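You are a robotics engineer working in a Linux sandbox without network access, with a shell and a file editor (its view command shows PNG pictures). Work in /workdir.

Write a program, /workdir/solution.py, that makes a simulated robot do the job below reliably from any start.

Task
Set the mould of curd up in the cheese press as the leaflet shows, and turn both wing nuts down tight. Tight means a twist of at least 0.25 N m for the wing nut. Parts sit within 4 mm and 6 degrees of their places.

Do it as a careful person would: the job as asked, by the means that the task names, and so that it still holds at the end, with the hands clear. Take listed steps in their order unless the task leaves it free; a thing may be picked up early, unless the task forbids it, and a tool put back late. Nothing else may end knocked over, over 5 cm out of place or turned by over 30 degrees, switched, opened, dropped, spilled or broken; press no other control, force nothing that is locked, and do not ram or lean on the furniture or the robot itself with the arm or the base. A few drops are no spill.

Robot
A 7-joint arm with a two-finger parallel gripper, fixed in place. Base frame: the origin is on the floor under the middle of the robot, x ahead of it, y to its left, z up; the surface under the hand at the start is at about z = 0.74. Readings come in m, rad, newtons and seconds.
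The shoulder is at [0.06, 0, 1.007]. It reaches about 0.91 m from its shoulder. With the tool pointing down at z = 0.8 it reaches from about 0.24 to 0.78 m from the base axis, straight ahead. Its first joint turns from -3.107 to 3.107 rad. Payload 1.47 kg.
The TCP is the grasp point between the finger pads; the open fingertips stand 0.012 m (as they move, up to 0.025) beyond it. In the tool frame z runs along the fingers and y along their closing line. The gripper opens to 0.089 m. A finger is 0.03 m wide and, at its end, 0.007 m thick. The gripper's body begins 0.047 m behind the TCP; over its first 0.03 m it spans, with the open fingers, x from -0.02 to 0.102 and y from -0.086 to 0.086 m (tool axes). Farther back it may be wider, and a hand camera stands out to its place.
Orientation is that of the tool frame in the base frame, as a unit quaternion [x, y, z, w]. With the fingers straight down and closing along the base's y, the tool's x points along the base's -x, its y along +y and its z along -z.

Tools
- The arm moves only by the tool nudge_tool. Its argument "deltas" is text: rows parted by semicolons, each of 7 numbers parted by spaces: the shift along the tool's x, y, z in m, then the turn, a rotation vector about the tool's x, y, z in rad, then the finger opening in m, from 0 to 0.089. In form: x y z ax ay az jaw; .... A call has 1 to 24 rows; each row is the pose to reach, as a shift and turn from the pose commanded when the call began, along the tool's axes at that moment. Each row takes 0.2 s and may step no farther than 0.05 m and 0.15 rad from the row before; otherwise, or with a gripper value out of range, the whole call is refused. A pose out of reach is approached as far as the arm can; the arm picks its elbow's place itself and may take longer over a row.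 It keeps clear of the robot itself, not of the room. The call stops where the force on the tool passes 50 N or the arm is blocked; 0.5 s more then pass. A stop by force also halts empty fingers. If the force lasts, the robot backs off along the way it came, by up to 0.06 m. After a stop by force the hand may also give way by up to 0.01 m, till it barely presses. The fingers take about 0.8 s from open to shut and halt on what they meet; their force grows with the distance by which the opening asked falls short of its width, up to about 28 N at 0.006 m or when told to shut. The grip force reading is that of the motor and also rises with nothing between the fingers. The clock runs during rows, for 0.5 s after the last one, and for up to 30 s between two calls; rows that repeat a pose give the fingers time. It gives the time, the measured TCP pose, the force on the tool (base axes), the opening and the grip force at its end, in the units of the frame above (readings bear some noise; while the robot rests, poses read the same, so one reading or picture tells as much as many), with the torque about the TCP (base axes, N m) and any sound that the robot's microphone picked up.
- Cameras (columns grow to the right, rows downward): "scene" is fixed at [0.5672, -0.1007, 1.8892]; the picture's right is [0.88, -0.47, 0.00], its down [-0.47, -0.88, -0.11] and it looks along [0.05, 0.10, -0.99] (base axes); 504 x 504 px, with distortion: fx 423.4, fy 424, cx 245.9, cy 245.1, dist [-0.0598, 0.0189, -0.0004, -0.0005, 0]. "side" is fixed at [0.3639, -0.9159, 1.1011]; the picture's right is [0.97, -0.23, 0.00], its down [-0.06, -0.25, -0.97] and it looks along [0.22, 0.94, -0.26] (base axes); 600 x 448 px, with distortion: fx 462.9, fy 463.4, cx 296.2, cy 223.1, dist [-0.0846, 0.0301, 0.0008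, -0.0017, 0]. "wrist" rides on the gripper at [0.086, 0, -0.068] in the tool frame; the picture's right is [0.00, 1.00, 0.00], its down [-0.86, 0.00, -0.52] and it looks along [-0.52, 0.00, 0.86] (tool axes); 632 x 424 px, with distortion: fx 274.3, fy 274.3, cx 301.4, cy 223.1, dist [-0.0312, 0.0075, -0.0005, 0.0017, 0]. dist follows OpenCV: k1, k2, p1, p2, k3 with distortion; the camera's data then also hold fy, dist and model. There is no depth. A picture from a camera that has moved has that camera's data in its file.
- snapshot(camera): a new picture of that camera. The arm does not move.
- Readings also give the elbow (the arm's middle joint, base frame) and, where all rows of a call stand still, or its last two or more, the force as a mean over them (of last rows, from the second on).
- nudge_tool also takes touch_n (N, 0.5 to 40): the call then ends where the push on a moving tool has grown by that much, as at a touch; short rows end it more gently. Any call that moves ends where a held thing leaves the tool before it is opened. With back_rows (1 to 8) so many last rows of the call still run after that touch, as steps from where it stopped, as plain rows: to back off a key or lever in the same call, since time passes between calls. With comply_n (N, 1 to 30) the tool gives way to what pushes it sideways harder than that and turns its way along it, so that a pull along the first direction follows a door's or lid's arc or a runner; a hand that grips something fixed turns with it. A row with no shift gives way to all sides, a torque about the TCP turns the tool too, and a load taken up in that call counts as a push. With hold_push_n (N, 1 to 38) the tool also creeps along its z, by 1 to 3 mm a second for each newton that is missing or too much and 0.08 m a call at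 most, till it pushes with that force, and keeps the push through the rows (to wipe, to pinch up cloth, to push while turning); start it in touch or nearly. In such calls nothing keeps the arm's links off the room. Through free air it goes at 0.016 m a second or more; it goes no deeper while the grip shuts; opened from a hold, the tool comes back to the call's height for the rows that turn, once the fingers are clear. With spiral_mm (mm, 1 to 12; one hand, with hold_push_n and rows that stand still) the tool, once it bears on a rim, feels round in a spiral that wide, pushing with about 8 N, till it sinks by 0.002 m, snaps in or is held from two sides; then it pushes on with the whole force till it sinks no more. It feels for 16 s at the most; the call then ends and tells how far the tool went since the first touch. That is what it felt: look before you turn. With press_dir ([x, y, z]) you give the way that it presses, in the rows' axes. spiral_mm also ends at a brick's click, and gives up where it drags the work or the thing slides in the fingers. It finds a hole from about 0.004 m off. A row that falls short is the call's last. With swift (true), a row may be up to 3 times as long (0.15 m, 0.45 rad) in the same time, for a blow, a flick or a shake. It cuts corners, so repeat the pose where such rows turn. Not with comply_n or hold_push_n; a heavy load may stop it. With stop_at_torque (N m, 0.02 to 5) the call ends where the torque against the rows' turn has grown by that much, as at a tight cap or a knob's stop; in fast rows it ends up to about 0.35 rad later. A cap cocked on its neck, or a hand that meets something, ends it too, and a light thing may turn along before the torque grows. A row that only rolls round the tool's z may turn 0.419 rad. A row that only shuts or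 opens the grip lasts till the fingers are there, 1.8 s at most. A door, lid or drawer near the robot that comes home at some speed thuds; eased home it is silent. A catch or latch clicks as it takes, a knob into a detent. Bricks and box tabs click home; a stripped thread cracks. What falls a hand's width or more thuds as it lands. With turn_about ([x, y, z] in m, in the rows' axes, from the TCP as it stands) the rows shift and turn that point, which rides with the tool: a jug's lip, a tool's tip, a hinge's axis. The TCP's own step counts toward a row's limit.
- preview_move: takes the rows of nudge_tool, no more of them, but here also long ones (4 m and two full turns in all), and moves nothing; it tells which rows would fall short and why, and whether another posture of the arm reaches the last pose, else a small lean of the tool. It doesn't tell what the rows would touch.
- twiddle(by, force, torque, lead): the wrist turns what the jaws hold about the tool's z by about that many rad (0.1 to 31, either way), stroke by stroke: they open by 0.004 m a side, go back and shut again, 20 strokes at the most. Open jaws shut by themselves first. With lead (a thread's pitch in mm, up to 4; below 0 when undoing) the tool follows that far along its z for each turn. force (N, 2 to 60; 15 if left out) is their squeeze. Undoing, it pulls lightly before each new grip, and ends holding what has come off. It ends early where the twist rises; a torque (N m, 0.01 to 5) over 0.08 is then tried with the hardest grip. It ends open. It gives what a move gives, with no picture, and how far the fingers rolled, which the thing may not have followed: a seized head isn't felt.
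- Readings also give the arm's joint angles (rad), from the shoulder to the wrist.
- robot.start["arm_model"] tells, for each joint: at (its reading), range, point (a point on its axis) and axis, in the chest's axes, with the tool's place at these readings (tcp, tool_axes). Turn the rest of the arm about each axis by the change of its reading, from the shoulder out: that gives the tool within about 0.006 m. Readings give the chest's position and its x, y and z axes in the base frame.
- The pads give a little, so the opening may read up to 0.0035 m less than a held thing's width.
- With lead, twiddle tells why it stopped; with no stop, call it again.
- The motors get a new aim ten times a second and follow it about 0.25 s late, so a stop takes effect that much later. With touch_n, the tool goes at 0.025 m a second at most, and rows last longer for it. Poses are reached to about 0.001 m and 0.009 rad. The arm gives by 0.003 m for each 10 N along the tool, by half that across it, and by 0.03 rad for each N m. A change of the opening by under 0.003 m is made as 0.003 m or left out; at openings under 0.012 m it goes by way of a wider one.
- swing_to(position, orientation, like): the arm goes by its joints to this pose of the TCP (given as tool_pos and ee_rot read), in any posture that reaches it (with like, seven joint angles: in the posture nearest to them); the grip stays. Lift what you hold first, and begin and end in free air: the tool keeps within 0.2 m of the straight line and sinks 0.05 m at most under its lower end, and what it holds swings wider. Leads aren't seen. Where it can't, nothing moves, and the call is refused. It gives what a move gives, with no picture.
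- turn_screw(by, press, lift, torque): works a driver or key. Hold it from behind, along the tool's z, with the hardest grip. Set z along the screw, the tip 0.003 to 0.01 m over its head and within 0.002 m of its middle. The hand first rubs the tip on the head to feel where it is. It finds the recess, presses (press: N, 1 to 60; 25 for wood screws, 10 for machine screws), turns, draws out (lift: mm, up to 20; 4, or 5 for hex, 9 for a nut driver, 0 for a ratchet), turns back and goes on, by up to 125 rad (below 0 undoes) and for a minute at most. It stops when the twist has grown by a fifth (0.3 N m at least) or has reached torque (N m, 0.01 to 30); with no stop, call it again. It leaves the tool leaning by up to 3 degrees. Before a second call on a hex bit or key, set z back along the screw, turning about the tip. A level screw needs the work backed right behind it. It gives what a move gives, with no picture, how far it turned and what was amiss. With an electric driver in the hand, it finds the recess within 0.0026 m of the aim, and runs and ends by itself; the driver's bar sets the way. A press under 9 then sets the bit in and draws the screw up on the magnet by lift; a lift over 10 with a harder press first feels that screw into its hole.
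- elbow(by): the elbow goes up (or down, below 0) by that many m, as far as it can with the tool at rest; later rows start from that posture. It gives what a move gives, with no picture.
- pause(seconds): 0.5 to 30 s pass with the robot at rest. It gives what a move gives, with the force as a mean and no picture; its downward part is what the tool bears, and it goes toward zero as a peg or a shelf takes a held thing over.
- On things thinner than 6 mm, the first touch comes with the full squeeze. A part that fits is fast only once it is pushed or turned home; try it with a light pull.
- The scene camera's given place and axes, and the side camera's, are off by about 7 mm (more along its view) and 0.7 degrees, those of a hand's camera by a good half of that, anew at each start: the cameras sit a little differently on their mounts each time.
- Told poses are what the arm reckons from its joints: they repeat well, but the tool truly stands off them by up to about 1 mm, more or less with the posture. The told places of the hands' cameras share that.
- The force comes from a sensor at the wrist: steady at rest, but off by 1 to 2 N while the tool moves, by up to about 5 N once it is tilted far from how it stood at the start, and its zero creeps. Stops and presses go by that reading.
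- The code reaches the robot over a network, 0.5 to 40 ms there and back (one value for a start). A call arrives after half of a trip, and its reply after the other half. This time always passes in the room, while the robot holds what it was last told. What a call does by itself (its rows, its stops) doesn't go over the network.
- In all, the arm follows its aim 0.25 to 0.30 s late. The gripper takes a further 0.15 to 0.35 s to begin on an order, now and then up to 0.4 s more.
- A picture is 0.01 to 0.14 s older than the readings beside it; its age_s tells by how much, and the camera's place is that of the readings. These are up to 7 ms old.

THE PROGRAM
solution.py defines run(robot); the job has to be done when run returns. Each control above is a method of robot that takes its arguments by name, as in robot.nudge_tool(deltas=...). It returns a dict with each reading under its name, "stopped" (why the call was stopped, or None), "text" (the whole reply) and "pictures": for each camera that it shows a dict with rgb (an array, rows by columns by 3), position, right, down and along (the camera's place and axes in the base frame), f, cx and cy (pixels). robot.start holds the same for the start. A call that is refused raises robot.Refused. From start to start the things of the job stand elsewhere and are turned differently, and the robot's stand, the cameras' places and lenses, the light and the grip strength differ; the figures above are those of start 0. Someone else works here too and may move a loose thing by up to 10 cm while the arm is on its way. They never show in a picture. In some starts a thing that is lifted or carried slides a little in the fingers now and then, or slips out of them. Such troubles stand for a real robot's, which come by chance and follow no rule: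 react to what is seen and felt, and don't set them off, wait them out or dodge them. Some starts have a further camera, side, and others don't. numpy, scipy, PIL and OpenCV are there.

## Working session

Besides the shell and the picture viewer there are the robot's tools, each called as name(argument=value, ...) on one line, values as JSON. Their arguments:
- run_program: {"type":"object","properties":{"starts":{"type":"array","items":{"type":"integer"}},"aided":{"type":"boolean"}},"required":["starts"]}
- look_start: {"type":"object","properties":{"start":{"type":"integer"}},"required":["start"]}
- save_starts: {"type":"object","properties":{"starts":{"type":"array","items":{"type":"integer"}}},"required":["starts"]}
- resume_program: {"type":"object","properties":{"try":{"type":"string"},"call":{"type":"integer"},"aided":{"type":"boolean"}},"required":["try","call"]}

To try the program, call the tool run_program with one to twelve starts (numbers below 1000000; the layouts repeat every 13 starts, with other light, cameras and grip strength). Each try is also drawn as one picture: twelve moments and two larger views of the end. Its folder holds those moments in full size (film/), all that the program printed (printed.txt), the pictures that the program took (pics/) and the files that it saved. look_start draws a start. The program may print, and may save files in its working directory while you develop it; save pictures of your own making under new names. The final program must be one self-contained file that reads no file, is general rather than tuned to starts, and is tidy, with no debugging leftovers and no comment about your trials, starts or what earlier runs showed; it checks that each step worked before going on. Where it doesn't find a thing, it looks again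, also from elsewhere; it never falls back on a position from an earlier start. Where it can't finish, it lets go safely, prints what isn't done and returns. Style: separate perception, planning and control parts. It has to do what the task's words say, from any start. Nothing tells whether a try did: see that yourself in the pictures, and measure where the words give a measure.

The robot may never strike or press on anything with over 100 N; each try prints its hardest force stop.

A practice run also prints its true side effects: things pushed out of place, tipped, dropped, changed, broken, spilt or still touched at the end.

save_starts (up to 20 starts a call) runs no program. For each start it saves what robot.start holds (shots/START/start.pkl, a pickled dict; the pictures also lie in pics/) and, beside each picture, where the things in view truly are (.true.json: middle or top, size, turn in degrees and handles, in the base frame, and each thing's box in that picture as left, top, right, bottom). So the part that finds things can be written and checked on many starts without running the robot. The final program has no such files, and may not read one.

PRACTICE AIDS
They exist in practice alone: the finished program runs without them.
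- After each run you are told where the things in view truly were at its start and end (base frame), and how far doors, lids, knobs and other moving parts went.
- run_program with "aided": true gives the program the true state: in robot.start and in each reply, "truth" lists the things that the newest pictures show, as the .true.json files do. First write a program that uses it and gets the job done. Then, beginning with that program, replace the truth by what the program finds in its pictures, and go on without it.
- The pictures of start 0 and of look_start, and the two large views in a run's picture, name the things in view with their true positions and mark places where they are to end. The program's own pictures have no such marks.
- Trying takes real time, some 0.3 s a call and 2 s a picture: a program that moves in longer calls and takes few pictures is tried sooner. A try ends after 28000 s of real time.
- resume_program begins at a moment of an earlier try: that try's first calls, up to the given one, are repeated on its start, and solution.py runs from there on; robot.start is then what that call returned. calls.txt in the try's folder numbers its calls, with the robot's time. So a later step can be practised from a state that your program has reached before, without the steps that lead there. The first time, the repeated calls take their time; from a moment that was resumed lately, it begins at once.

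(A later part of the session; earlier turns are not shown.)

```bash
cd /workdir/dev && cat src/30_perception.py src/35_eye.py src/36_scene.py
```

```text
# ======================================================================================
# Perception
# ======================================================================================

class Picture:
    """A picture, with its lens and the pose that the robot told for its camera."""

    def __init__(self, data, tool=None, gap=0.0):
        self.rgb = cv2.GaussianBlur(np.asarray(data["rgb"], np.float32), (0, 0), 0.7)
        self.focal = np.array([data["f"], data.get("fy", data["f"])])
        self.centre = np.array([data["cx"], data["cy"]])
        self.distortion = np.array(data.get("dist", np.zeros(5)), float)
        axes = np.column_stack([data["right"], data["down"], data["along"]])
        self.told = pose(data["position"], Rotation.from_matrix(axes).as_rotvec())
        self.tool, self.gap = tool, gap

    def project(self, points):
        """The pixels of points that are given in the camera's frame."""
        depth = np.maximum(points[..., 2], MM)
        x, y = np.clip(points[..., 0] / depth, -3, 3), np.clip(points[..., 1] / depth, -3, 3)
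        k1, k2, p1, p2, k3 = self.distortion
        r2 = x * x + y * y
        radial = 1 + r2 * (k1 + r2 * (k2 + r2 * k3))
        bent = np.stack([x * radial + 2 * p1 * x * y + p2 * (r2 + 2 * x * x),
                         y * radial + 2 * p2 * x * y + p1 * (r2 + 2 * y * y)], axis=-1)
        return bent * self.focal + self.centre

    def trace(self, edges, to_camera):
        """The pixels of a model's edges, and their tangents and outward normals in the picture."""
        pixels, ahead, outside = (self.project(apply(to_camera, edges[:, :3] + 0.2 * MM * way))
                                  for way in (0, edges[:, 3:6], edges[:, 6:9]))
        tangent = unit(ahead - pixels)
        normal = tangent[:, ::-1] * [1, -1]
        normal[((outside - pixels) * normal).sum(axis=1) < 0] *= -1
        return pixels, tangent, normal

    def holds(self, pixels):
        return np.all((pixels > 3) & (pixels < np.array(self.rgb.shape[1::-1]) - 4), axis=-1)

    def shows(self, points, screens):
        """Which points are in view and behind none of the screens, all in the camera's frame."""
        seen = (points[:, 2] > 0.02) & self.holds(self.project(points))
        for screen in screens:
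            back = inverse(screen.pose)
            seen[seen] = ~screen.shape.hides(apply(back, points[seen]), back[:3, 3])
        return seen

    def colours(self, pixels):
        return cv2.remap(self.rgb, pixels.astype(np.float32), None, cv2.INTER_LINEAR,
                         borderMode=cv2.BORDER_REPLICATE)

    def grain(self, blur):
        """The way in which the colour changes at each pixel, as a vector at twice its angle."""
        along_y, along_x = np.gradient(self.rgb, axis=(0, 1))
        change = along_x + 1j * along_y
        light = cv2.GaussianBlur(self.rgb.mean(axis=2), (0, 0), 2) + 40
        doubled = (change ** 2).sum(axis=2) / ((np.abs(change) ** 2).sum(axis=2) + (0.06 * light) ** 2)
        return cv2.GaussianBlur(np.float32(np.dstack([doubled.real, doubled.imag])), (0, 0), blur)


class EdgeMatch:
    """The picture's edges that lie next to a model's edges, within so many pixels."""
    LEAST_CONTRAST = 0.022
    AMPLE_CONTRAST = 0.12
    MOST_SKEW = 0.5

    def __init__(self, picture, edges, to_camera, reach):
        self.picture, self.points = picture, edges[:, :3]
        pixels, tangent, normal = picture.trace(edges, to_camera)

        steps = np.arange(-reach - 1, reach + 1.01, 0.5)
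        scan = pixels[:, None] + steps[:, None] * normal[:, None]
        profile = np.mean([picture.colours(scan + side * tangent[:, None])
                           for side in (-1, 0, 1)], axis=0)
        fall = profile[:, :-2] - profile[:, 2:]
        tint = edges[:, None, 9:]
        contrast = np.where(tint.any(axis=2), (fall * tint).sum(axis=2), 0.6 * length(fall))
        contrast /= profile.mean(axis=(1, 2))[:, None] + 40

        before, here, after = contrast[:, :-2], contrast[:, 1:-1], contrast[:, 2:]
        steps = steps[2:-2]
        peak = (here >= before) & (here > after) & (here > self.LEAST_CONTRAST)
        merit = peak * np.tanh(here / self.AMPLE_CONTRAST) * np.exp(-0.7 * (steps / reach) ** 2)
        best = np.arange(len(pixels)), merit.argmax(axis=1)
        bend = np.minimum(before[best] - 2 * here[best] + after[best], -1e-9)
        offset = steps[best[1]] + np.clip(0.25 * (before[best] - after[best]) / bend, -0.5, 0.5)

        self.weight = peak[best] * np.sqrt(np.tanh(np.abs(here[best]) / self.AMPLE_CONTRAST))
        self.tangent, self.normal, self.found = tangent, normal, pixels + offset[:, None] * normal

    def misses(self, to_camera):
        pixels = self.picture.project(apply(to_camera, self.points))
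        return ((pixels - self.found) * self.normal).sum(axis=1)

    def agrees(self, to_camera):
        """Which samples lie on an edge of the picture that runs their way."""
        ways = np.stack([self.tangent, self.normal])
        along, across = length(self.picture.colours(self.found + ways) - self.picture.colours(self.found - ways))
        return (self.weight > 0) & (np.abs(self.misses(to_camera)) < 1.0) & (along < self.MOST_SKEW * across)


@dataclass(eq=False)
class Thing:
    shape: Shape
    pose: np.ndarray
    fallen: bool = False        # it does not stand level on the table, the board or the press

    @property
    def place(self):
        return self.pose[:3, 3]

    @property
    def middle(self):
        return apply(self.pose, self.shape.middle)

    @property
    def skin(self):
        return apply(self.pose, self.shape.skin)

    def distance(self, points):
        return self.shape.distance(apply(inverse(self.pose), points))

    def overlaps(self, other):
        """Whether the two would have to stand in one another."""
        apart = length(self.middle - other.middle)
        if apart > self.shape.size + other.shape.size:
            return False
        twin = self.shape.name == other.shape.name and apart < 0.012
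        return twin or (other.distance(self.skin + 3 * MM * UP) < -MM).mean() > 0.05


@dataclass
class Fit:
    """How well a model lies on the pictures."""
    pose: np.ndarray
    agrees: np.ndarray          # for each sample of its edges in view, whether it was seen there

    @property
    def share(self):
        return self.agrees.sum() / max(len(self.agrees), 40)

    @property
    def evidence(self):
        return (self.agrees - 0.4).sum()


@dataclass
class Sight:
    """A model in a picture. Given the unknowns, where() gives its pose in the camera's frame."""
    picture: Picture
    shape: Shape
    where: object
    screens: list = ()          # things, in the camera's frame, that may stand before it

    def match(self, unknowns, reach):
        to_camera = self.where(unknowns)
        edges = self.shape.edges(inverse(to_camera)[:3, 3])
        seen = self.picture.shows(apply(to_camera, edges[:, :3]),
                                  [Thing(self.shape, to_camera), *self.screens])
        return EdgeMatch(self.picture, edges[seen], to_camera, reach) if seen.sum() > 7 else None


def adjust(sights, spread, reaches, start=None):
    """The unknowns that lay the models on the pictures' edges, and which samples then agree.

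    Each unknown is expected within its spread of zero. The search narrows through the reaches.
    """
    spread = np.asarray(spread, float)
    unknowns = np.zeros(len(spread)) if start is None else np.array(start, float)
    free = np.flatnonzero(spread)
    probes = 1e-6 * np.eye(len(spread))[free]
    for reach in reaches:
        pairs = [(sight, match) for sight in sights if (match := sight.match(unknowns, reach))]
        if not pairs:
            return unknowns, np.zeros(1, bool)

        def misses(values):
            return np.concatenate([match.misses(sight.where(values)) for sight, match in pairs])

        trust = np.concatenate([match.weight for _, match in pairs])
        miss = misses(unknowns)
        slopes = np.array([misses(unknowns + probe) - miss for probe in probes]).T * 1e6
        step = np.zeros(len(free))
        for _ in range(5):
            weight = trust ** 2 / (1 + ((miss + slopes @ step) / (0.25 * reach)) ** 2)
            pull = spread[free] ** -2.0
            step = -np.linalg.solve((slopes.T * weight) @ slopes + np.diag(pull),
                                    (slopes.T * weight) @ miss + pull * unknowns[free])
        unknowns[free] += step
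    return unknowns, np.concatenate([match.agrees(sight.where(unknowns)) for sight, match in pairs])


class Eye:
    """Finds and measures things in the wrist camera's pictures."""
    LEVEL = (0.01, 0.01, 0, 0, 0, 0.2)          # how far a thing on a level top may be off a rough pose
    FREE = (0.01, 0.01, 0.008, 0.2, 0.2, 0.2)   # and one that may lie in any way

    def __init__(self):
        self.correction = np.eye(4)     # the true camera in the frame of the told one

    def camera(self, picture):
        return picture.told @ self.correction

    def _screens(self, picture, things):
        back = inverse(self.camera(picture))
        things = [*things, Thing(finger_shape(picture.gap), picture.tool)]
        return [Thing(thing.shape, back @ thing.pose) for thing in things]

    def exposed(self, thing, picture, others):
        """The share of a thing's upper half that the picture should show."""
        points = thing.skin[thing.skin[:, 2] >= thing.middle[2]][::3]
        return picture.shows(apply(inverse(self.camera(picture)), points), self._screens(picture, others)).mean()

    def measure(self, shape, rough, pictures, others=(), spread=LEVEL, reaches=(5, 3, 2)):
        """The fit of a thing near a rough pose."""
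        def sight(picture):
            back = inverse(self.camera(picture))
            return Sight(picture, shape, lambda x: back @ moved(rough, x[:3], x[3:]),
                         self._screens(picture, others))

        change, agrees = adjust([sight(picture) for picture in pictures], spread, reaches)
        return Fit(moved(rough, change[:3], change[3:]), agrees)

    def measure_fallen(self, shape, rough, pictures, others, restarts):
        """The best fit in all six ways, from a rough pose and from so many more around it."""
        chance = np.random.default_rng(0)
        fits = [self.measure(shape, rough, pictures, others, self.FREE, (6, 4, 3, 2))]
        for _ in range(restarts):
            best = best_of(fits).pose
            turn = [*chance.normal(0, 0.08, 2), chance.normal(0, 0.15 if shape.period else 2)]
            jolt = pose(shape.middle + chance.normal(0, [0.002, 0.002, 0.004]), turn) @ pose(-shape.middle)
            deeper = chance.normal(0, 0.015) * (best - self.camera(pictures[0]))[:3, 3]
            fits.append(self.measure(shape, moved(best @ jolt, deeper), pictures, others, self.FREE, (6, 4, 3, 2)))
        return best_of(fits)

    def in_hand(self, load, picture, others, slide, reaches):
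        """The fit, in the tool's frame, of a held thing that may have slid down by about so much."""
        tool = inverse(self.camera(picture)) @ picture.tool
        pads = pose((0, 0, finger_reach(picture.gap) - 0.008))
        rough = moved(load.pose, -slide * picture.tool[2, :3])

        def slid(change):
            return pads @ pose(change[:3], change[3:]) @ inverse(pads) @ rough

        sight = Sight(picture, load.shape, lambda x: tool @ slid(x), self._screens(picture, others))
        change, agrees = adjust([sight], reaches[0] * np.array([1, 0.2, 1, 2, 15, 2]) * 1e-4, reaches)
        return Fit(slid(change), agrees)

    def align_on_fingers(self, pictures):
        """Finds roughly where the camera sits on the hand from the open fingers."""
        sights = [self._finger_sight(picture) for picture in pictures]
        tries = [adjust(sights, [0.01] * 3 + [0] * 3, (16, 10, 5, 3, 2), [x, y, 0, 0, 0, 0])
                 for x, y in product((-0.005, 0, 0.005), repeat=2)]
        self.correction = self.correction @ pose(max(tries, key=lambda found: found[1].mean())[0][:3])

    def _finger_sight(self, picture):
        tool = inverse(self.camera(picture)) @ picture.tool
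        return Sight(picture, finger_shape(picture.gap), lambda x: inverse(pose(x[:3], x[3:6])) @ tool)

    def calibrate(self, press, pictures):
        """Finds the camera's mount and fits the press together, from pictures taken all round it."""
        def sight(picture):
            back = inverse(self.camera(picture))
            return Sight(picture, PRESS,
                         lambda x: inverse(pose(x[:3], x[3:6])) @ back @ moved(press, x[6:9], x[9] * UP),
                         self._screens(picture, ()))

        sights = [*map(sight, pictures), *map(self._finger_sight, pictures)]
        change, agrees = adjust(sights, [0.003] * 3 + [0.01] * 3 + [0.01] * 3 + [0.1], (7, 5, 3, 2, 2))
        self.correction = self.correction @ pose(change[:3], change[3:6])
        return Fit(moved(press, change[6:9], change[9] * UP), agrees)

    def paleness(self, points, pictures):
        """The share of those points in view that look white or light grey."""
        pale = []
        for picture in pictures:
            pixels = picture.project(apply(inverse(self.camera(picture)), points))
            colours = picture.colours(pixels[None])[0][picture.holds(pixels)]
            pale += list(colours.min(axis=1) > np.maximum(0.75 * colours.max(axis=1), 70))
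        return sum(pale) / max(len(pale), 1)

    def _slopes(self, picture, grid, z, tint):
        """How a tint falls along x and y, softly capped, in the picture laid on a level plane."""
        points = apply(inverse(self.camera(picture)), grid + z * UP)
        pixels = picture.project(points)
        colours = picture.colours(pixels)
        plain = cv2.GaussianBlur(colours @ np.float32(tint), (0, 0), 0.8)
        light = cv2.GaussianBlur(colours.mean(axis=2), (0, 0), 2) + 40
        along_y, along_x = np.gradient(-plain)
        scale = (picture.holds(pixels) & (points[..., 2] > 0.02)) / (np.hypot(along_x, along_y) + 0.05 * light)
        return np.float32(along_x * scale), np.float32(along_y * scale)

    def propose(self, shape, picture, centre, radius, count):
        """Level poses around the centre, at its height, where the shape's outline fits best."""
        cell = float(np.clip(shape.radius / 25, 1.0 * MM, 5 * MM))
        margin = int(shape.radius / cell) + 2
        span = np.arange(-int(radius / cell) - margin, int(radius / cell) + margin + 1) * cell
        grid = np.stack([*np.meshgrid(span, span), np.zeros((len(span),) * 2)], axis=-1) + centre
        outline = np.vstack(shape.outline)
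        outline = outline[::max(1, len(outline) // 45)]
        planes = [(round(row[2], 4), tuple(row[9:])) for row in outline]
        slopes = {plane: self._slopes(picture, grid, *plane) for plane in set(planes)}

        size = len(span) - 2 * margin
        best, best_yaw = np.full((size, size), -np.inf, np.float32), np.zeros((size, size))
        for yaw in np.arange(0, shape.period or 1e-3, 1.6 * cell / shape.radius):
            turn = pose(turn=yaw * UP)
            cells = np.rint(apply(turn, outline[:, :3])[:, :2] / cell).astype(int) + margin
            score = np.zeros((size, size), np.float32)
            for (x, y), out, plane in zip(cells, apply(turn, outline[:, 6:9]), planes):
                for slope, share in zip(slopes[plane], out):
                    cv2.scaleAdd(slope[y:y + size, x:x + size], share, score, score)
            best_yaw[score > best] = yaw
            np.maximum(best, score, out=best)

        poses = []
        for _ in range(count):
            y, x = np.unravel_index(best.argmax(), best.shape)
            if best[y, x] < 0.15 * len(outline):
                break
            poses.append(pose(grid[y + margin, x + margin], best_yaw[y, x] * UP))
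            cv2.circle(best, (int(x), int(y)), 6, -1.0, -1)
        return poses

    def search(self, shape, pictures, centre, radius, others=(), count=4):
        """The fits of such a thing that may stand level within the radius."""
        return [self.measure(shape, rough, pictures, others) for picture in pictures
                for rough in self.propose(shape, picture, centre, radius, count)]

    def propose_fallen(self, shape, picture, spots, spacing):
        """Rough poses of a thing that has fallen near one of the spots of a grid, the best first."""
        back, cell = inverse(self.camera(picture)), max(2.5 * MM, shape.radius / 20)
        grain = picture.grain(0.5 * cell / MM)
        span = spaced(-spacing / 2, spacing / 2, cell)
        offsets = np.array(list(product(span, span, [0])))
        found = []
        for tilts, spot in product(shape.rests, spots):
            rest = pose(turn=np.array([*tilts, 0]) * DEG) @ pose(-shape.middle)
            middle = spot - apply(rest, shape.skin)[:, 2].min() * UP
            centre = picture.project(apply(back, middle))
            if not picture.holds(centre):
                continue
            shifts, tries = picture.project(apply(back, middle + offsets)) - centre, []
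            for yaw in np.arange(0, 2 * np.pi, 2.2 * cell / max(shape.radius, 0.02)):
                rough = pose(middle, yaw * UP) @ rest
                eye = inverse(back @ rough)[:3, 3]
                edges = shape.edges(eye)[::2]
                pixels, _, normal = picture.trace(edges[~shape.hides(edges[:, :3], eye)], back @ rough)
                if len(pixels) > 11:
                    wanted = (normal @ [1, 1j]) ** 2
                    seen = cv2.remap(grain, np.float32(shifts[:, None] + pixels), None, cv2.INTER_LINEAR)
                    scores = (seen[..., 0] @ wanted.real + seen[..., 1] @ wanted.imag) / len(pixels)
                    tries.append((scores.max(), moved(rough, offsets[scores.argmax()])))
            found += sorted(tries, key=lambda pair: -pair[0])[:3]
        return [rough for _, rough in sorted(found, key=lambda pair: -pair[0])]


def best_of(fits):
    return max(fits, key=lambda fit: fit.evidence)


class Scene:
    """The things that have been seen, and where they are."""
    SURE = 0.55         # the share of a thing's edges that has to be seen to find it
    LIKELY = 0.35       # and to confirm it where it is expected
    CLEARLY = 0.15      # by how much it has to be greater to show that a thing has shifted
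    NEAR = (8, 5, 3, 2)

    def __init__(self, eye, table):
        self.eye, self.table = eye, table
        self.press = None
        self.loose, self.seated = [], []
        self.footing = []       # points of the table on which something has been seen to stand

    def things(self, but=None):
        return [thing for thing in (self.press, *self.seated, *self.loose) if thing not in (but, None)]

    def stock(self, shape):
        return [thing for thing in self.loose if thing.shape.name == shape.name]

    def on_table(self, place):
        hull = cv2.convexHull(np.float32(self.footing))
        return cv2.pointPolygonTest(hull, (float(place[0]), float(place[1])), False) >= 0

    def ground(self, place):
        """The height of the top on which a loose thing would stand there."""
        foot = np.array([[place[0], place[1], self.table + MM]])
        tops = {BOARD: BOARD.height, PRESS: PLATE_TOP}
        return self.table + max([tops[thing.shape] for thing in self.things()
                                 if thing.shape in tops and thing.distance(foot)[0] < 0], default=0)

    def _credible(self, shape, fits):
        """The fits that are sure and lie in no known thing, the best first."""
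        return [fit for fit in sorted(fits, key=lambda fit: -fit.evidence)
                if fit.share >= self.SURE and not any(map(Thing(shape, fit.pose).overlaps, self.things()))]

    def standing(self, shape, pictures, centre, radius):
        """The fits of such things that stand level in free places within the radius."""
        small = shape.radius < BOARD.radius / 2
        fits = []
        for top in (0, BOARD.height, PLATE_TOP) if small else (0,):
            middle = np.array([centre[0], centre[1], self.table + top])
            fits += self.eye.search(shape, pictures, middle, radius, self.things())
        return self._credible(shape, [fit for fit in fits
                                      if abs(self.ground(fit.pose[:3, 3]) - fit.pose[2, 3]) < MM])

    def lying(self, shape, picture, centre, radius):
        """The fits of such things that lie in any way, on the table or on other things."""
        spacing, spots = 0.08, []
        skins = np.vstack([thing.skin for thing in self.things() if thing.shape is not LEAFLET])
        span = np.arange(-int(radius / spacing), int(radius / spacing) + 1) * spacing
        for x, y in product(centre[0] + span, centre[1] + span):
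            heights = skins[np.abs(skins[:, :2] - [x, y]).max(axis=1) < spacing / 2, 2] - self.table
            spots += [np.array([x, y, self.table + 0.004 + 0.03 * level])
                      for level in {0, *np.rint(heights / 0.03)}]
        return self._credible(shape, [self.eye.measure_fallen(shape, rough, [picture], self.things(), 3)
                                      for rough in self.eye.propose_fallen(shape, picture, spots, spacing)[:40]])

    def discover(self, shape, pictures, centre, radius, most):
        """Adds standing things of the shape, as far as they are seen, till there are so many."""
        for fit in self.standing(shape, pictures, centre, radius):
            thing = Thing(shape, fit.pose)
            if shape is LEAFLET and not self._faces_robot(thing, pictures):
                continue
            if len(self.stock(shape)) < most and not any(map(thing.overlaps, self.loose)):
                self.loose.append(thing)
                self.footing.append(thing.place[:2])

    def _faces_robot(self, leaflet, pictures):
        white = self.eye.paleness(leaflet.skin[::20], pictures) > 0.5
        return white and leaflet.pose[:2, 1] @ unit(leaflet.place[:2]) > 0.3

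    def suspects(self, shape, picture, centre):
        """The places where one picture seems to show one more such thing, the likeliest first."""
        fits = self.standing(shape, [picture], centre, 0.2)
        fits += self.lying(FALLEN.get(shape, shape), picture, centre, 0.2)
        places = []
        for fit in sorted(fits, key=lambda fit: -fit.share * fit.evidence):
            place = apply(fit.pose, shape.middle)
            if all(length(place - other) > 0.03 for other in places):
                places.append(place)
        return places

    def examine(self, shape, pictures, place):
        """Adds and gives the thing at a place, if close pictures from several sides bear it out."""
        model = FALLEN.get(shape, shape)
        standing = self.standing(shape, pictures, place, 0.03)
        roughs = [fit.pose for picture in pictures for fit in self.lying(model, picture, place, 0)[:3]]
        fits = [self.eye.measure_fallen(model, rough, pictures, self.things(), 3) for rough in roughs]
        if fits:
            fits.append(self.eye.measure_fallen(model, best_of(fits).pose, pictures, self.things(), 25))
        lying = self._credible(model, fits)
        if standing and not (lying and lying[0].share > standing[0].share + 0.06 and tilt_of(lying[0].pose) > 0.1):
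            self.loose.append(Thing(shape, standing[0].pose))
        elif lying:
            self.loose.append(Thing(model, lying[0].pose, fallen=True))
        return self.loose[-1] if standing or lying else None

    def in_view(self, thing, picture):
        return self.eye.exposed(thing, picture, self.things(but=thing)) > 0.7

    def refresh(self, picture):
        """Measures the loose things in view anew, and follows those that have been moved."""
        for thing in [thing for thing in self.loose if thing.shape is not LEAFLET and not thing.fallen]:
            if self.in_view(thing, picture) and not self.confirm(thing, [picture], self.SURE):
                self.loose.remove(thing)
                elsewhere = self.standing(thing.shape, [picture], thing.place, 0.13)
                thing.pose = elsewhere[0].pose if elsewhere else thing.pose
                self.loose.append(thing)

    def confirm(self, thing, pictures, least=LIKELY, spread=Eye.LEVEL):
        """Measures a thing where it is expected. Tells whether it is there."""
        fit = best_of(self.eye.measure(thing.shape, thing.pose, pictures, self.things(but=thing), spread, reaches)
                      for reaches in (self.NEAR, self.NEAR[-2:]))
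        if fit.share >= least:
            thing.pose = fit.pose
        return fit.share >= least

    def confirm_press(self, picture, held=()):
        """Measures the press anew. Tells whether it is still there or close by."""
        old, others = self.press.pose, [*self.things(but=self.press), *held]
        still = self.eye.measure(PRESS, old, [picture], others, (0.5 * MM, 0.5 * MM, 0, 0, 0, 0.002), (2, 2))
        shifted = self.eye.measure(PRESS, old, [picture], others, reaches=(12, *self.NEAR))
        if shifted.share > max(still.share + self.CLEARLY, self.SURE):
            self.move_press(shifted.pose)
            return True
        if still.share >= self.LIKELY:
            self.move_press(moved(still.pose, (old - still.pose)[:3, 3] / 2))
        return still.share >= self.LIKELY

    def move_press(self, new):
        """What is seated in the press goes along with it."""
        change = new @ inverse(self.press.pose)
        for thing in (self.press, *self.seated):
            thing.pose = change @ thing.pose

    def follow_slide(self, load, picture):
        """Corrects the pose of the held thing if it has clearly slid in the fingers."""
        still = self.eye.in_hand(load, picture, (), 0, (2, 2))
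        slid = best_of(self.eye.in_hand(load, picture, (), slide * MM, self.NEAR) for slide in (0, 4, 8, 12))
        if slid.share > max(still.share + self.CLEARLY, self.SURE):
            load.pose = slid.pose
```

```bash
cd /workdir/dev && cat src/40_planning.py src/42_steps.py src/50_arm.py
```

```text
# ======================================================================================
# Planning
# ======================================================================================

FINGERS_DOWN = np.diag([1.0, -1.0, -1.0, 1.0])


def tool_pose(place, azimuth, tilt=0.0):
    """The camera stands toward the azimuth; with a tilt the fingers point that way too."""
    return pose(place, azimuth * UP) @ pose(turn=(0, -tilt, 0)) @ FINGERS_DOWN


class Reach:
    """What the arm reaches, and where its wrist and forearm then are, with the elbow up."""
    GIRTH = 0.05

    def __init__(self, start):
        model = start["arm_model"]
        points, axes = np.array(model["point"]), np.array(model["axis"])
        self.shoulder = start["chest position"] + points[1] @ np.array(start["chest axes"])
        self.upper_arm = length(points[3] - points[1])
        self.forearm = length(points[5] - points[3])
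        self.hand = (model["tcp"] - points[5]) @ axes[6]
        self.crank = length(np.cross(model["tcp"] - points[5], axes[6]))

    def bearing(self, place):
        return np.arctan2(place[1] - self.shoulder[1], place[0] - self.shoulder[0])

    def attitude(self, tool):
        """The tool's lean, as a level rotation vector, and its roll away from the arm's line."""
        axis = np.cross(-UP, tool[:3, 2])
        lean = unit(axis) * np.arctan2(length(axis), -tool[2, 2])
        return lean, wrap(yaw_of(pose(turn=-lean) @ tool) - self.bearing(tool[:3, 3]))

    def between(self, start, end, stride, turn):
        """Poses on the straight way to the end; the wrist rolls the way that its joint allows."""
        (lean, roll), (end_lean, end_roll) = self.attitude(start), self.attitude(end)
        azimuth = roll + self.bearing(start[:3, 3])
        swing = end_roll + self.bearing(end[:3, 3]) - azimuth
        way = end[:3, 3] - start[:3, 3]
        count = max(length(way) / stride, (abs(swing) + length(end_lean - lean)) / turn)
        return [pose(start[:3, 3] + share * way, lean + share * (end_lean - lean))
                @ tool_pose((0, 0, 0), azimuth + share * swing)
                for share in np.linspace(0, 1, int(count) + 2)[1:]]

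    def through(self, start, waypoints, stride, turn):
        return [tool for first, second in zip([start, *waypoints], waypoints)
                for tool in self.between(first, second, stride, turn)]

    def wrist(self, tool):
        """The wrist's centre and the axis about which it bends, toward the arm's left."""
        back = tool[:3, 3] - self.hand * tool[:3, 2]
        axis = unit(np.cross(back - self.shoulder, tool[:3, 2]))
        return back - self.crank * np.cross(tool[:3, 2], axis), axis

    def wrist_line(self, tool):
        """Points along the middle of the wrist, of the motor at its side and of the forearm."""
        centre, axis = self.wrist(tool)
        forearm = unit(self.shoulder + 0.15 * UP - centre)
        return np.array([*(tool[:3, 3] - share * self.hand * tool[:3, 2] for share in (0.75, 1)), centre,
                         *(centre - 0.05 * axis + way * forearm for way in (0, 0.05, 0.1, 0.15))])

    def spare(self, tool):
        """By how much the arm could still stretch at this pose."""
        return self.upper_arm + self.forearm - length(self.wrist(tool)[0] - self.shoulder)


@dataclass
class Grip:
    """The ways in which a kind of thing may be held."""
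    width: float
    lowest: float               # the height of the fingertips over the thing's foot
    bite: float                 # the length over which the pads bear on it
    tilts: tuple                # of the hand, in degrees, the best first
    spots: tuple = ()           # (x, y, azimuth) on the thing; none if it is round
    play: float = 0.008         # the room beside each open finger
    leans: tuple = (0,)         # sideways, in degrees; the closing pads then tip the thing along

    @property
    def opening(self):
        return min(self.width + 2 * self.play, WIDE_OPEN)

    def hold(self, x, y, azimuth, tilt):
        """The pose of the held thing in the tool's frame."""
        height = self.lowest + PAD_HALF * np.sin(tilt) + self.bite / 2 * np.cos(tilt)
        pads = tool_pose((x, y, height), azimuth, tilt)
        return inverse(pads @ pose((0, 0, self.bite / 2 - finger_reach(self.width))))


GRIPS = {
    CUP: Grip(0.0445, 0.008, 0.02, (0,)),
    TRAY: Grip(0.024, 0.001, 0.012, (15, 25, 35, 5), [(0, -0.0695, np.pi / 2)]),
    MOULD: Grip(0.082, 0.032, 0.026, (30, 38, 45, 52, 20)),
    FOLLOWER: Grip(0.018, 0.0145, 0.016, (10, 0, 18), play=0.007),
    BLOCK: Grip(0.05, 0.026, 0.018, (15, 25, 5)),
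    BAR: Grip(0.034, 0.002, 0.012, (0, 10, 20), [(0.025, 0, 0), (0.018, 0, 0)]),
    SPRING: Grip(0.0225, 0.018, 0.018, (20, 30, 10, 0)),
    WASHER: Grip(0.03, 0.001, 0.006, (0, 5, 10), play=0.006),
    NUT: Grip(0.021, 0.003, 0.012, (0,), [(0, 0, 0)], leans=(0, 3, -3, 6, -6)),
}


@dataclass(eq=False)
class Step:
    """A step of the leaflet. Heights are those of the part's foot."""
    shape: Shape
    at: tuple                   # its place, in the frame of the press
    on: "Step" = None           # the step whose part bears it; none for the press itself
    rise: float = 0.0           # its height over the foot of what bears it
    mouth: float = None         # the height at which it enters that; none if it goes on the rods
    slack: float = 0.003        # how far its height may differ
    part: Thing = None          # once it is seated


def leaflet_steps():
    rods = [(x, 0) for x in both(ROD_X)]
    cup = Step(CUP, (0, RECESS_Y), None, RECESS_FLOOR, PLATE_TOP)
    tray = Step(TRAY, (0, 0), None, PLINTH_TOP, PLINTH_RIM)
    mould = Step(MOULD, (0, 0), tray, TRAY_FLOOR, TRAY.height)
    follower = Step(FOLLOWER, (0, 0), mould, MOULD.height / 2, MOULD.height, slack=0.02)
    block = Step(BLOCK, (0, 0), follower, FOLLOWER_DISC, FOLLOWER.height)
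    lower_bar = Step(BAR, (0, 0), block, BLOCK.height)
    springs = [Step(SPRING, at, lower_bar, BAR.height) for at in rods]
    upper_bar = Step(BAR, (0, 0), springs[0], SPRING.height)
    washers = [Step(WASHER, at, upper_bar, BAR.height) for at in rods]
    nuts = [Step(NUT, washer.at, washer, WASHER.height) for washer in washers]
    return [cup, tray, mould, follower, block, lower_bar, *springs, upper_bar, *washers], nuts


def seat_of(step, press):
    """The pose in which a step's part is to end, and how far above that it enters its guide."""
    bearer = step.on.part if step.on else press
    seat = press.pose @ pose((*step.at, 0))
    seat[2, 3] = bearer.place[2] + step.rise
    if step.mouth is None:
        return seat, press.place[2] + ROD_TOP - seat[2, 3]
    if step.on:
        seat[:2, 3] = bearer.place[:2]
    return seat, step.mouth - step.rise


@dataclass
class Grasp:
    grip: Grip
    hold: np.ndarray            # the thing in the tool's frame
    turn: float = 0.0           # of the hand about the thing, where it is picked up
    lean: float = 0.0
    seat_turn: float = 0.0      # and where it is put down

    def tool(self, thing_pose, turn, lean=0.0):
        pads = pose((0, 0, finger_reach(self.grip.width) - self.grip.bite / 2))
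        leaned = pads @ pose(turn=(lean, 0, 0)) @ inverse(pads)
        return thing_pose @ pose(turn=turn * UP) @ inverse(self.hold) @ leaned

    def taking(self, thing):
        return self.tool(thing.pose, self.turn, self.lean)


class Planner:
    """Chooses grasps and paths that the arm reaches and that keep the hand off the things."""
    LEAST_SPARE = 0.004
    MOST_ROLL = 2.4
    HOVER = 0.025               # the height of a part over its mouth while it is lined up

    def __init__(self, reach, scene):
        self.reach, self.scene = reach, scene

    def room(self, tool, gap, things, load=None):
        """The hand's least distance from the things, as a share of what it should keep."""
        points = hand_shape(gap).skin[::3]
        wanted = np.minimum(0.005 + 0.13 * (finger_reach(gap) - points[:, 2]), 0.025)
        if load:
            carried = apply(load.pose, load.shape.skin[::2])
            points, wanted = np.vstack([points, carried]), np.append(wanted, [0.018] * len(carried))
        joints = self.reach.wrist_line(tool)
        points = np.vstack([apply(tool, points), joints])
        girth = np.append(np.zeros(len(wanted)), [self.reach.GIRTH] * len(joints))
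        wanted = np.append(wanted, [0.03] * len(joints))
        least = 1.0
        for thing in things:
            if length(thing.place[:2] - tool[:2, 3]) > thing.shape.radius + 0.45:
                continue
            local = apply(inverse(thing.pose), points)
            near = thing.shape.bounds.distance(local) - girth < wanted
            if near.any():
                least = min(least, ((thing.shape.distance(local[near]) - girth[near]) / wanted[near]).min())
        return least

    def within_reach(self, tool):
        """The pose, drawn toward the robot as far as is needed to reach it."""
        inward = -2 * MM * heading(self.reach.bearing(tool[:3, 3]))
        while self.reach.spare(tool) < self.LEAST_SPARE:
            tool = moved(tool, inward)
        return tool

    def _merit(self, tool, entry, rise, gap, things):
        """How well the hand gets down to a pose from above it; below zero if it cannot."""
        roll = abs(self.reach.attitude(tool)[1])
        spare = min(self.reach.spare(tool), self.reach.spare(raised(tool, entry)))
        if roll > self.MOST_ROLL or spare < self.LEAST_SPARE / 2:
            return -1.0
        room = min(self.room(raised(tool, height), gap, things) for height in spaced(4 * MM, rise, 0.025))
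        return room + 0.4 * min(spare / 0.03, 1) - 0.06 * roll if room > 0.4 else -1.0

    def grasp(self, thing, grip, seat, entry):
        """The best way to take a thing and to bring it down to a seat from the entry's height."""
        others, lift = self.scene.things(but=thing), lift_for(thing.shape)
        turns = np.arange(0, 2 * np.pi - 0.01, thing.shape.period or 15 * DEG)
        takes = list(product(turns, np.array(grip.leans) * DEG))
        best, best_merit = None, -np.inf
        for rank, (tilt, spot) in enumerate(product(grip.tilts, grip.spots or [(0, 0, 0)])):
            grasp = Grasp(grip, grip.hold(*spot, tilt * DEG))
            taking = [self._merit(grasp.tool(thing.pose, turn, lean), lift, lift, grip.opening, others)
                      - 4 * abs(lean) for turn, lean in takes]
            if max(taking) < 0:
                continue
            putting = [self._merit(grasp.tool(seat, turn), entry, max(entry + self.HOVER, lift),
                                   grip.opening, others) for turn in turns]
            merit = max(taking) + max(putting) - 0.08 * rank
            if max(putting) > 0 and merit > best_merit:
                best_merit = merit
                best = Grasp(grip, grasp.hold, *takes[np.argmax(taking)], turns[np.argmax(putting)])
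        return best

    def viewpoint(self, place, height, gap):
        """A free pose, at least so high over the table, from which the camera looks down on a place."""
        bearing = self.reach.bearing(place)
        spot = np.array([place[0], place[1], self.scene.table + height]) - 0.06 * heading(bearing)
        tool = self.within_reach(tool_pose(spot, bearing, 25 * DEG))
        while self.room(tool, gap, self.scene.things()) < 1:
            tool = self.within_reach(raised(tool, 0.02))
        return tool

    def free_spots(self, thing):
        """Places on the table where a thing can be put down and taken up again, the best first."""
        others = self.scene.things(but=thing)
        grid = np.array([self.reach.shoulder * [1, 1, 0] + radius * heading(bearing) + self.scene.table * UP
                         for radius in np.arange(0.36, 0.61, 0.03) for bearing in np.arange(-1, 1, 0.03 / radius)])
        grid = grid[[self.scene.on_table(spot) for spot in grid]]
        free = np.min([other.distance(grid + 0.01 * UP) for other in others], axis=0) - thing.shape.radius
        merit = np.minimum(free, 0.08) - 0.1 * length(grid - thing.place)
        return [grid[index] for index in np.argsort(-merit) if free[index] > 0.01]

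    def path(self, start, end, gap, load=None):
        """Waypoints to the end: the shortest clear way, or else the one with the most room, if any."""
        things, front = self.scene.things(), -self.scene.press.pose[:3, 1]
        below = hand_shape(gap).skin if load is None else apply(load.pose, load.shape.skin)
        hang = max(tool[2, 3] - apply(tool, below)[:, 2].min() for tool in (start, end))
        lowest = self.scene.table + MOULD.height + 0.02 + hang
        ways = [[end]] if length(end[:2, 3] - start[:2, 3]) < 0.03 else []
        for height, out, back in product(np.arange(lowest, lowest + 0.27, 0.035), (0, 0.1), (0, 0.1, 0.17)):
            corners = [moved(tool, max(height - tool[2, 3], 0) * UP + way * front)
                       for tool, way in ((start, out), (end, back))]
            if all(length(corner[:2, 3]) > 0.3 for corner in corners) or not out + back:
                ways.append([*map(self.within_reach, corners), end])
        ways.sort(key=lambda way: length(np.diff([tool[:3, 3] for tool in (start, *way)], axis=0)).sum())

        cramped = [(tool[:3, 3], min(1 - self.room(tool, gap, things, load), 0.65)) for tool in (start, end)]
        stretch = min(self.reach.spare(start), 0) - MM
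        best, best_room = None, -np.inf
        for way in ways:
            room = 1.0
            for tool in self.reach.through(start, way, 0.015, 0.15):
                excused = max(0, *(lack * (1.3 - length(tool[:3, 3] - at) / 0.06) for at, lack in cramped))
                reached = self.reach.spare(tool) > stretch
                room = min(room, self.room(tool, gap, things, load) + excused if reached else 0)
                if room <= best_room:
                    break
            if room > best_room:
                best, best_room = way, room
            if room > 0.95:
                break
        return best if best_room > 0.3 else None


def lift_for(shape):
    """How far above its grasp the hand looks at a thing, and how far it lifts it."""
    return shape.height - GRIPS[shape].lowest + 0.04


# ======================================================================================
# Control: moves
# ======================================================================================

class Mishap(Exception):
    """A step has gone wrong and may be tried again."""


class Failure(Exception):
    """The job cannot be finished."""


class Arm:
    """Moves the tool to poses in the base frame and keeps the newest readings."""
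    MOST_ROWS = 24

    def __init__(self, robot):
        self.robot, self.reach = robot, Reach(robot.start)
        self.opening = WIDE_OPEN
        self._note(robot.start)

    def _note(self, reply, aim=None):
        """Takes a call's readings. The aim is the commanded pose, from which rows count."""
        self.tool = pose(reply["tool_pos"], Rotation.from_quat(reply["ee_rot"]).as_rotvec())
        self.force, self.moment = np.array(reply["force"]), np.array(reply["moment"])
        self.gap, self.joints = reply["finger_gap"], np.array(reply["joint angles"])
        stopped = reply["stopped"]
        if aim is not None and not stopped and not self.near(aim, 0.006, 0.03):
            stopped = "it fell short"
        self.aim = self.tool if aim is None or stopped else aim
        return stopped

    def _call(self, control, **arguments):
        try:
            return control(**arguments)
        except self.robot.Refused as refusal:
            raise Mishap(f"the robot refused a move ({refusal})") from refusal

    def near(self, target, shift, turn):
        miss = inverse(self.tool) @ target
        return length(miss[:3, 3]) < shift and length(turn_of(miss)) < turn

    def follow(self, poses, **options):
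        """Goes through the poses, one row each. Gives the reason if it was stopped."""
        for first in range(0, len(poses), self.MOST_ROWS):
            targets = poses[first:first + self.MOST_ROWS]
            steps = [inverse(self.aim) @ target for target in targets]
            rows = [[*step[:3, 3], *turn_of(step), self.opening] for step in steps]
            text = "; ".join(" ".join(f"{value:.5f}" for value in row) for row in rows)
            if stopped := self._note(self._call(self.robot.nudge_tool, deltas=text, **options), targets[-1]):
                return stopped
        return None

    def go(self, *waypoints, stride=0.035, turn=0.12):
        if stopped := self.follow(self.reach.through(self.aim, waypoints, stride, turn)):
            raise Mishap(f"the arm was stopped on its way ({stopped})")

    def settle(self, target):
        """Goes to a pose nearby as exactly as the joints allow."""
        self.go(target, stride=0.01)
        for _ in range(3):
            if not self.near(target, 0.5 * MM, 0.005):
                miss = inverse(target) @ self.tool
                self.aim = target @ pose(miss[:3, 3] / 2, turn_of(miss) / 2)
                self.follow([target])

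    def lower(self, stages, force):
        """Goes straight down by (depth, stride) stages. Tells whether it met something."""
        poses, depth = [], 0.0
        for end, stride in stages:
            if end > depth:
                poses += [raised(self.aim, -way) for way in spaced(depth, end, stride)[1:]]
                depth = end
        return self.follow(poses, touch_n=force) is not None

    def bear_down(self, poses, force, **options):
        """Goes through the poses while it pushes down with the force."""
        stopped = self.follow(poses, hold_push_n=force, press_dir=(-self.aim[2, :3]).tolist(), **options)
        self.aim = raised(self.aim, self.tool[2, 3] - self.aim[2, 3])
        return stopped

    def lift(self, height, stride=0.015):
        return self.follow([raised(self.aim, way) for way in spaced(0, height, stride)[1:]])

    def set_jaws(self, opening):
        if opening != self.opening:
            self.opening = opening
            self.follow([self.aim])

    def swing(self, target):
        """Goes to a pose in free air by the joints, and ends with the elbow up."""
        like = [self.reach.bearing(target[:3, 3]), 0.3, 0, 1.6, 0, 1.2, -self.reach.attitude(target)[1]]
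        self._note(self._call(self.robot.swing_to, position=target[:3, 3].tolist(), like=list(map(float, like)),
                              orientation=Rotation.from_matrix(target[:3, :3]).as_quat().tolist()))

    def picture(self):
        return Picture(self.robot.snapshot(camera="wrist")["pictures"]["wrist"], self.tool, self.gap)
```

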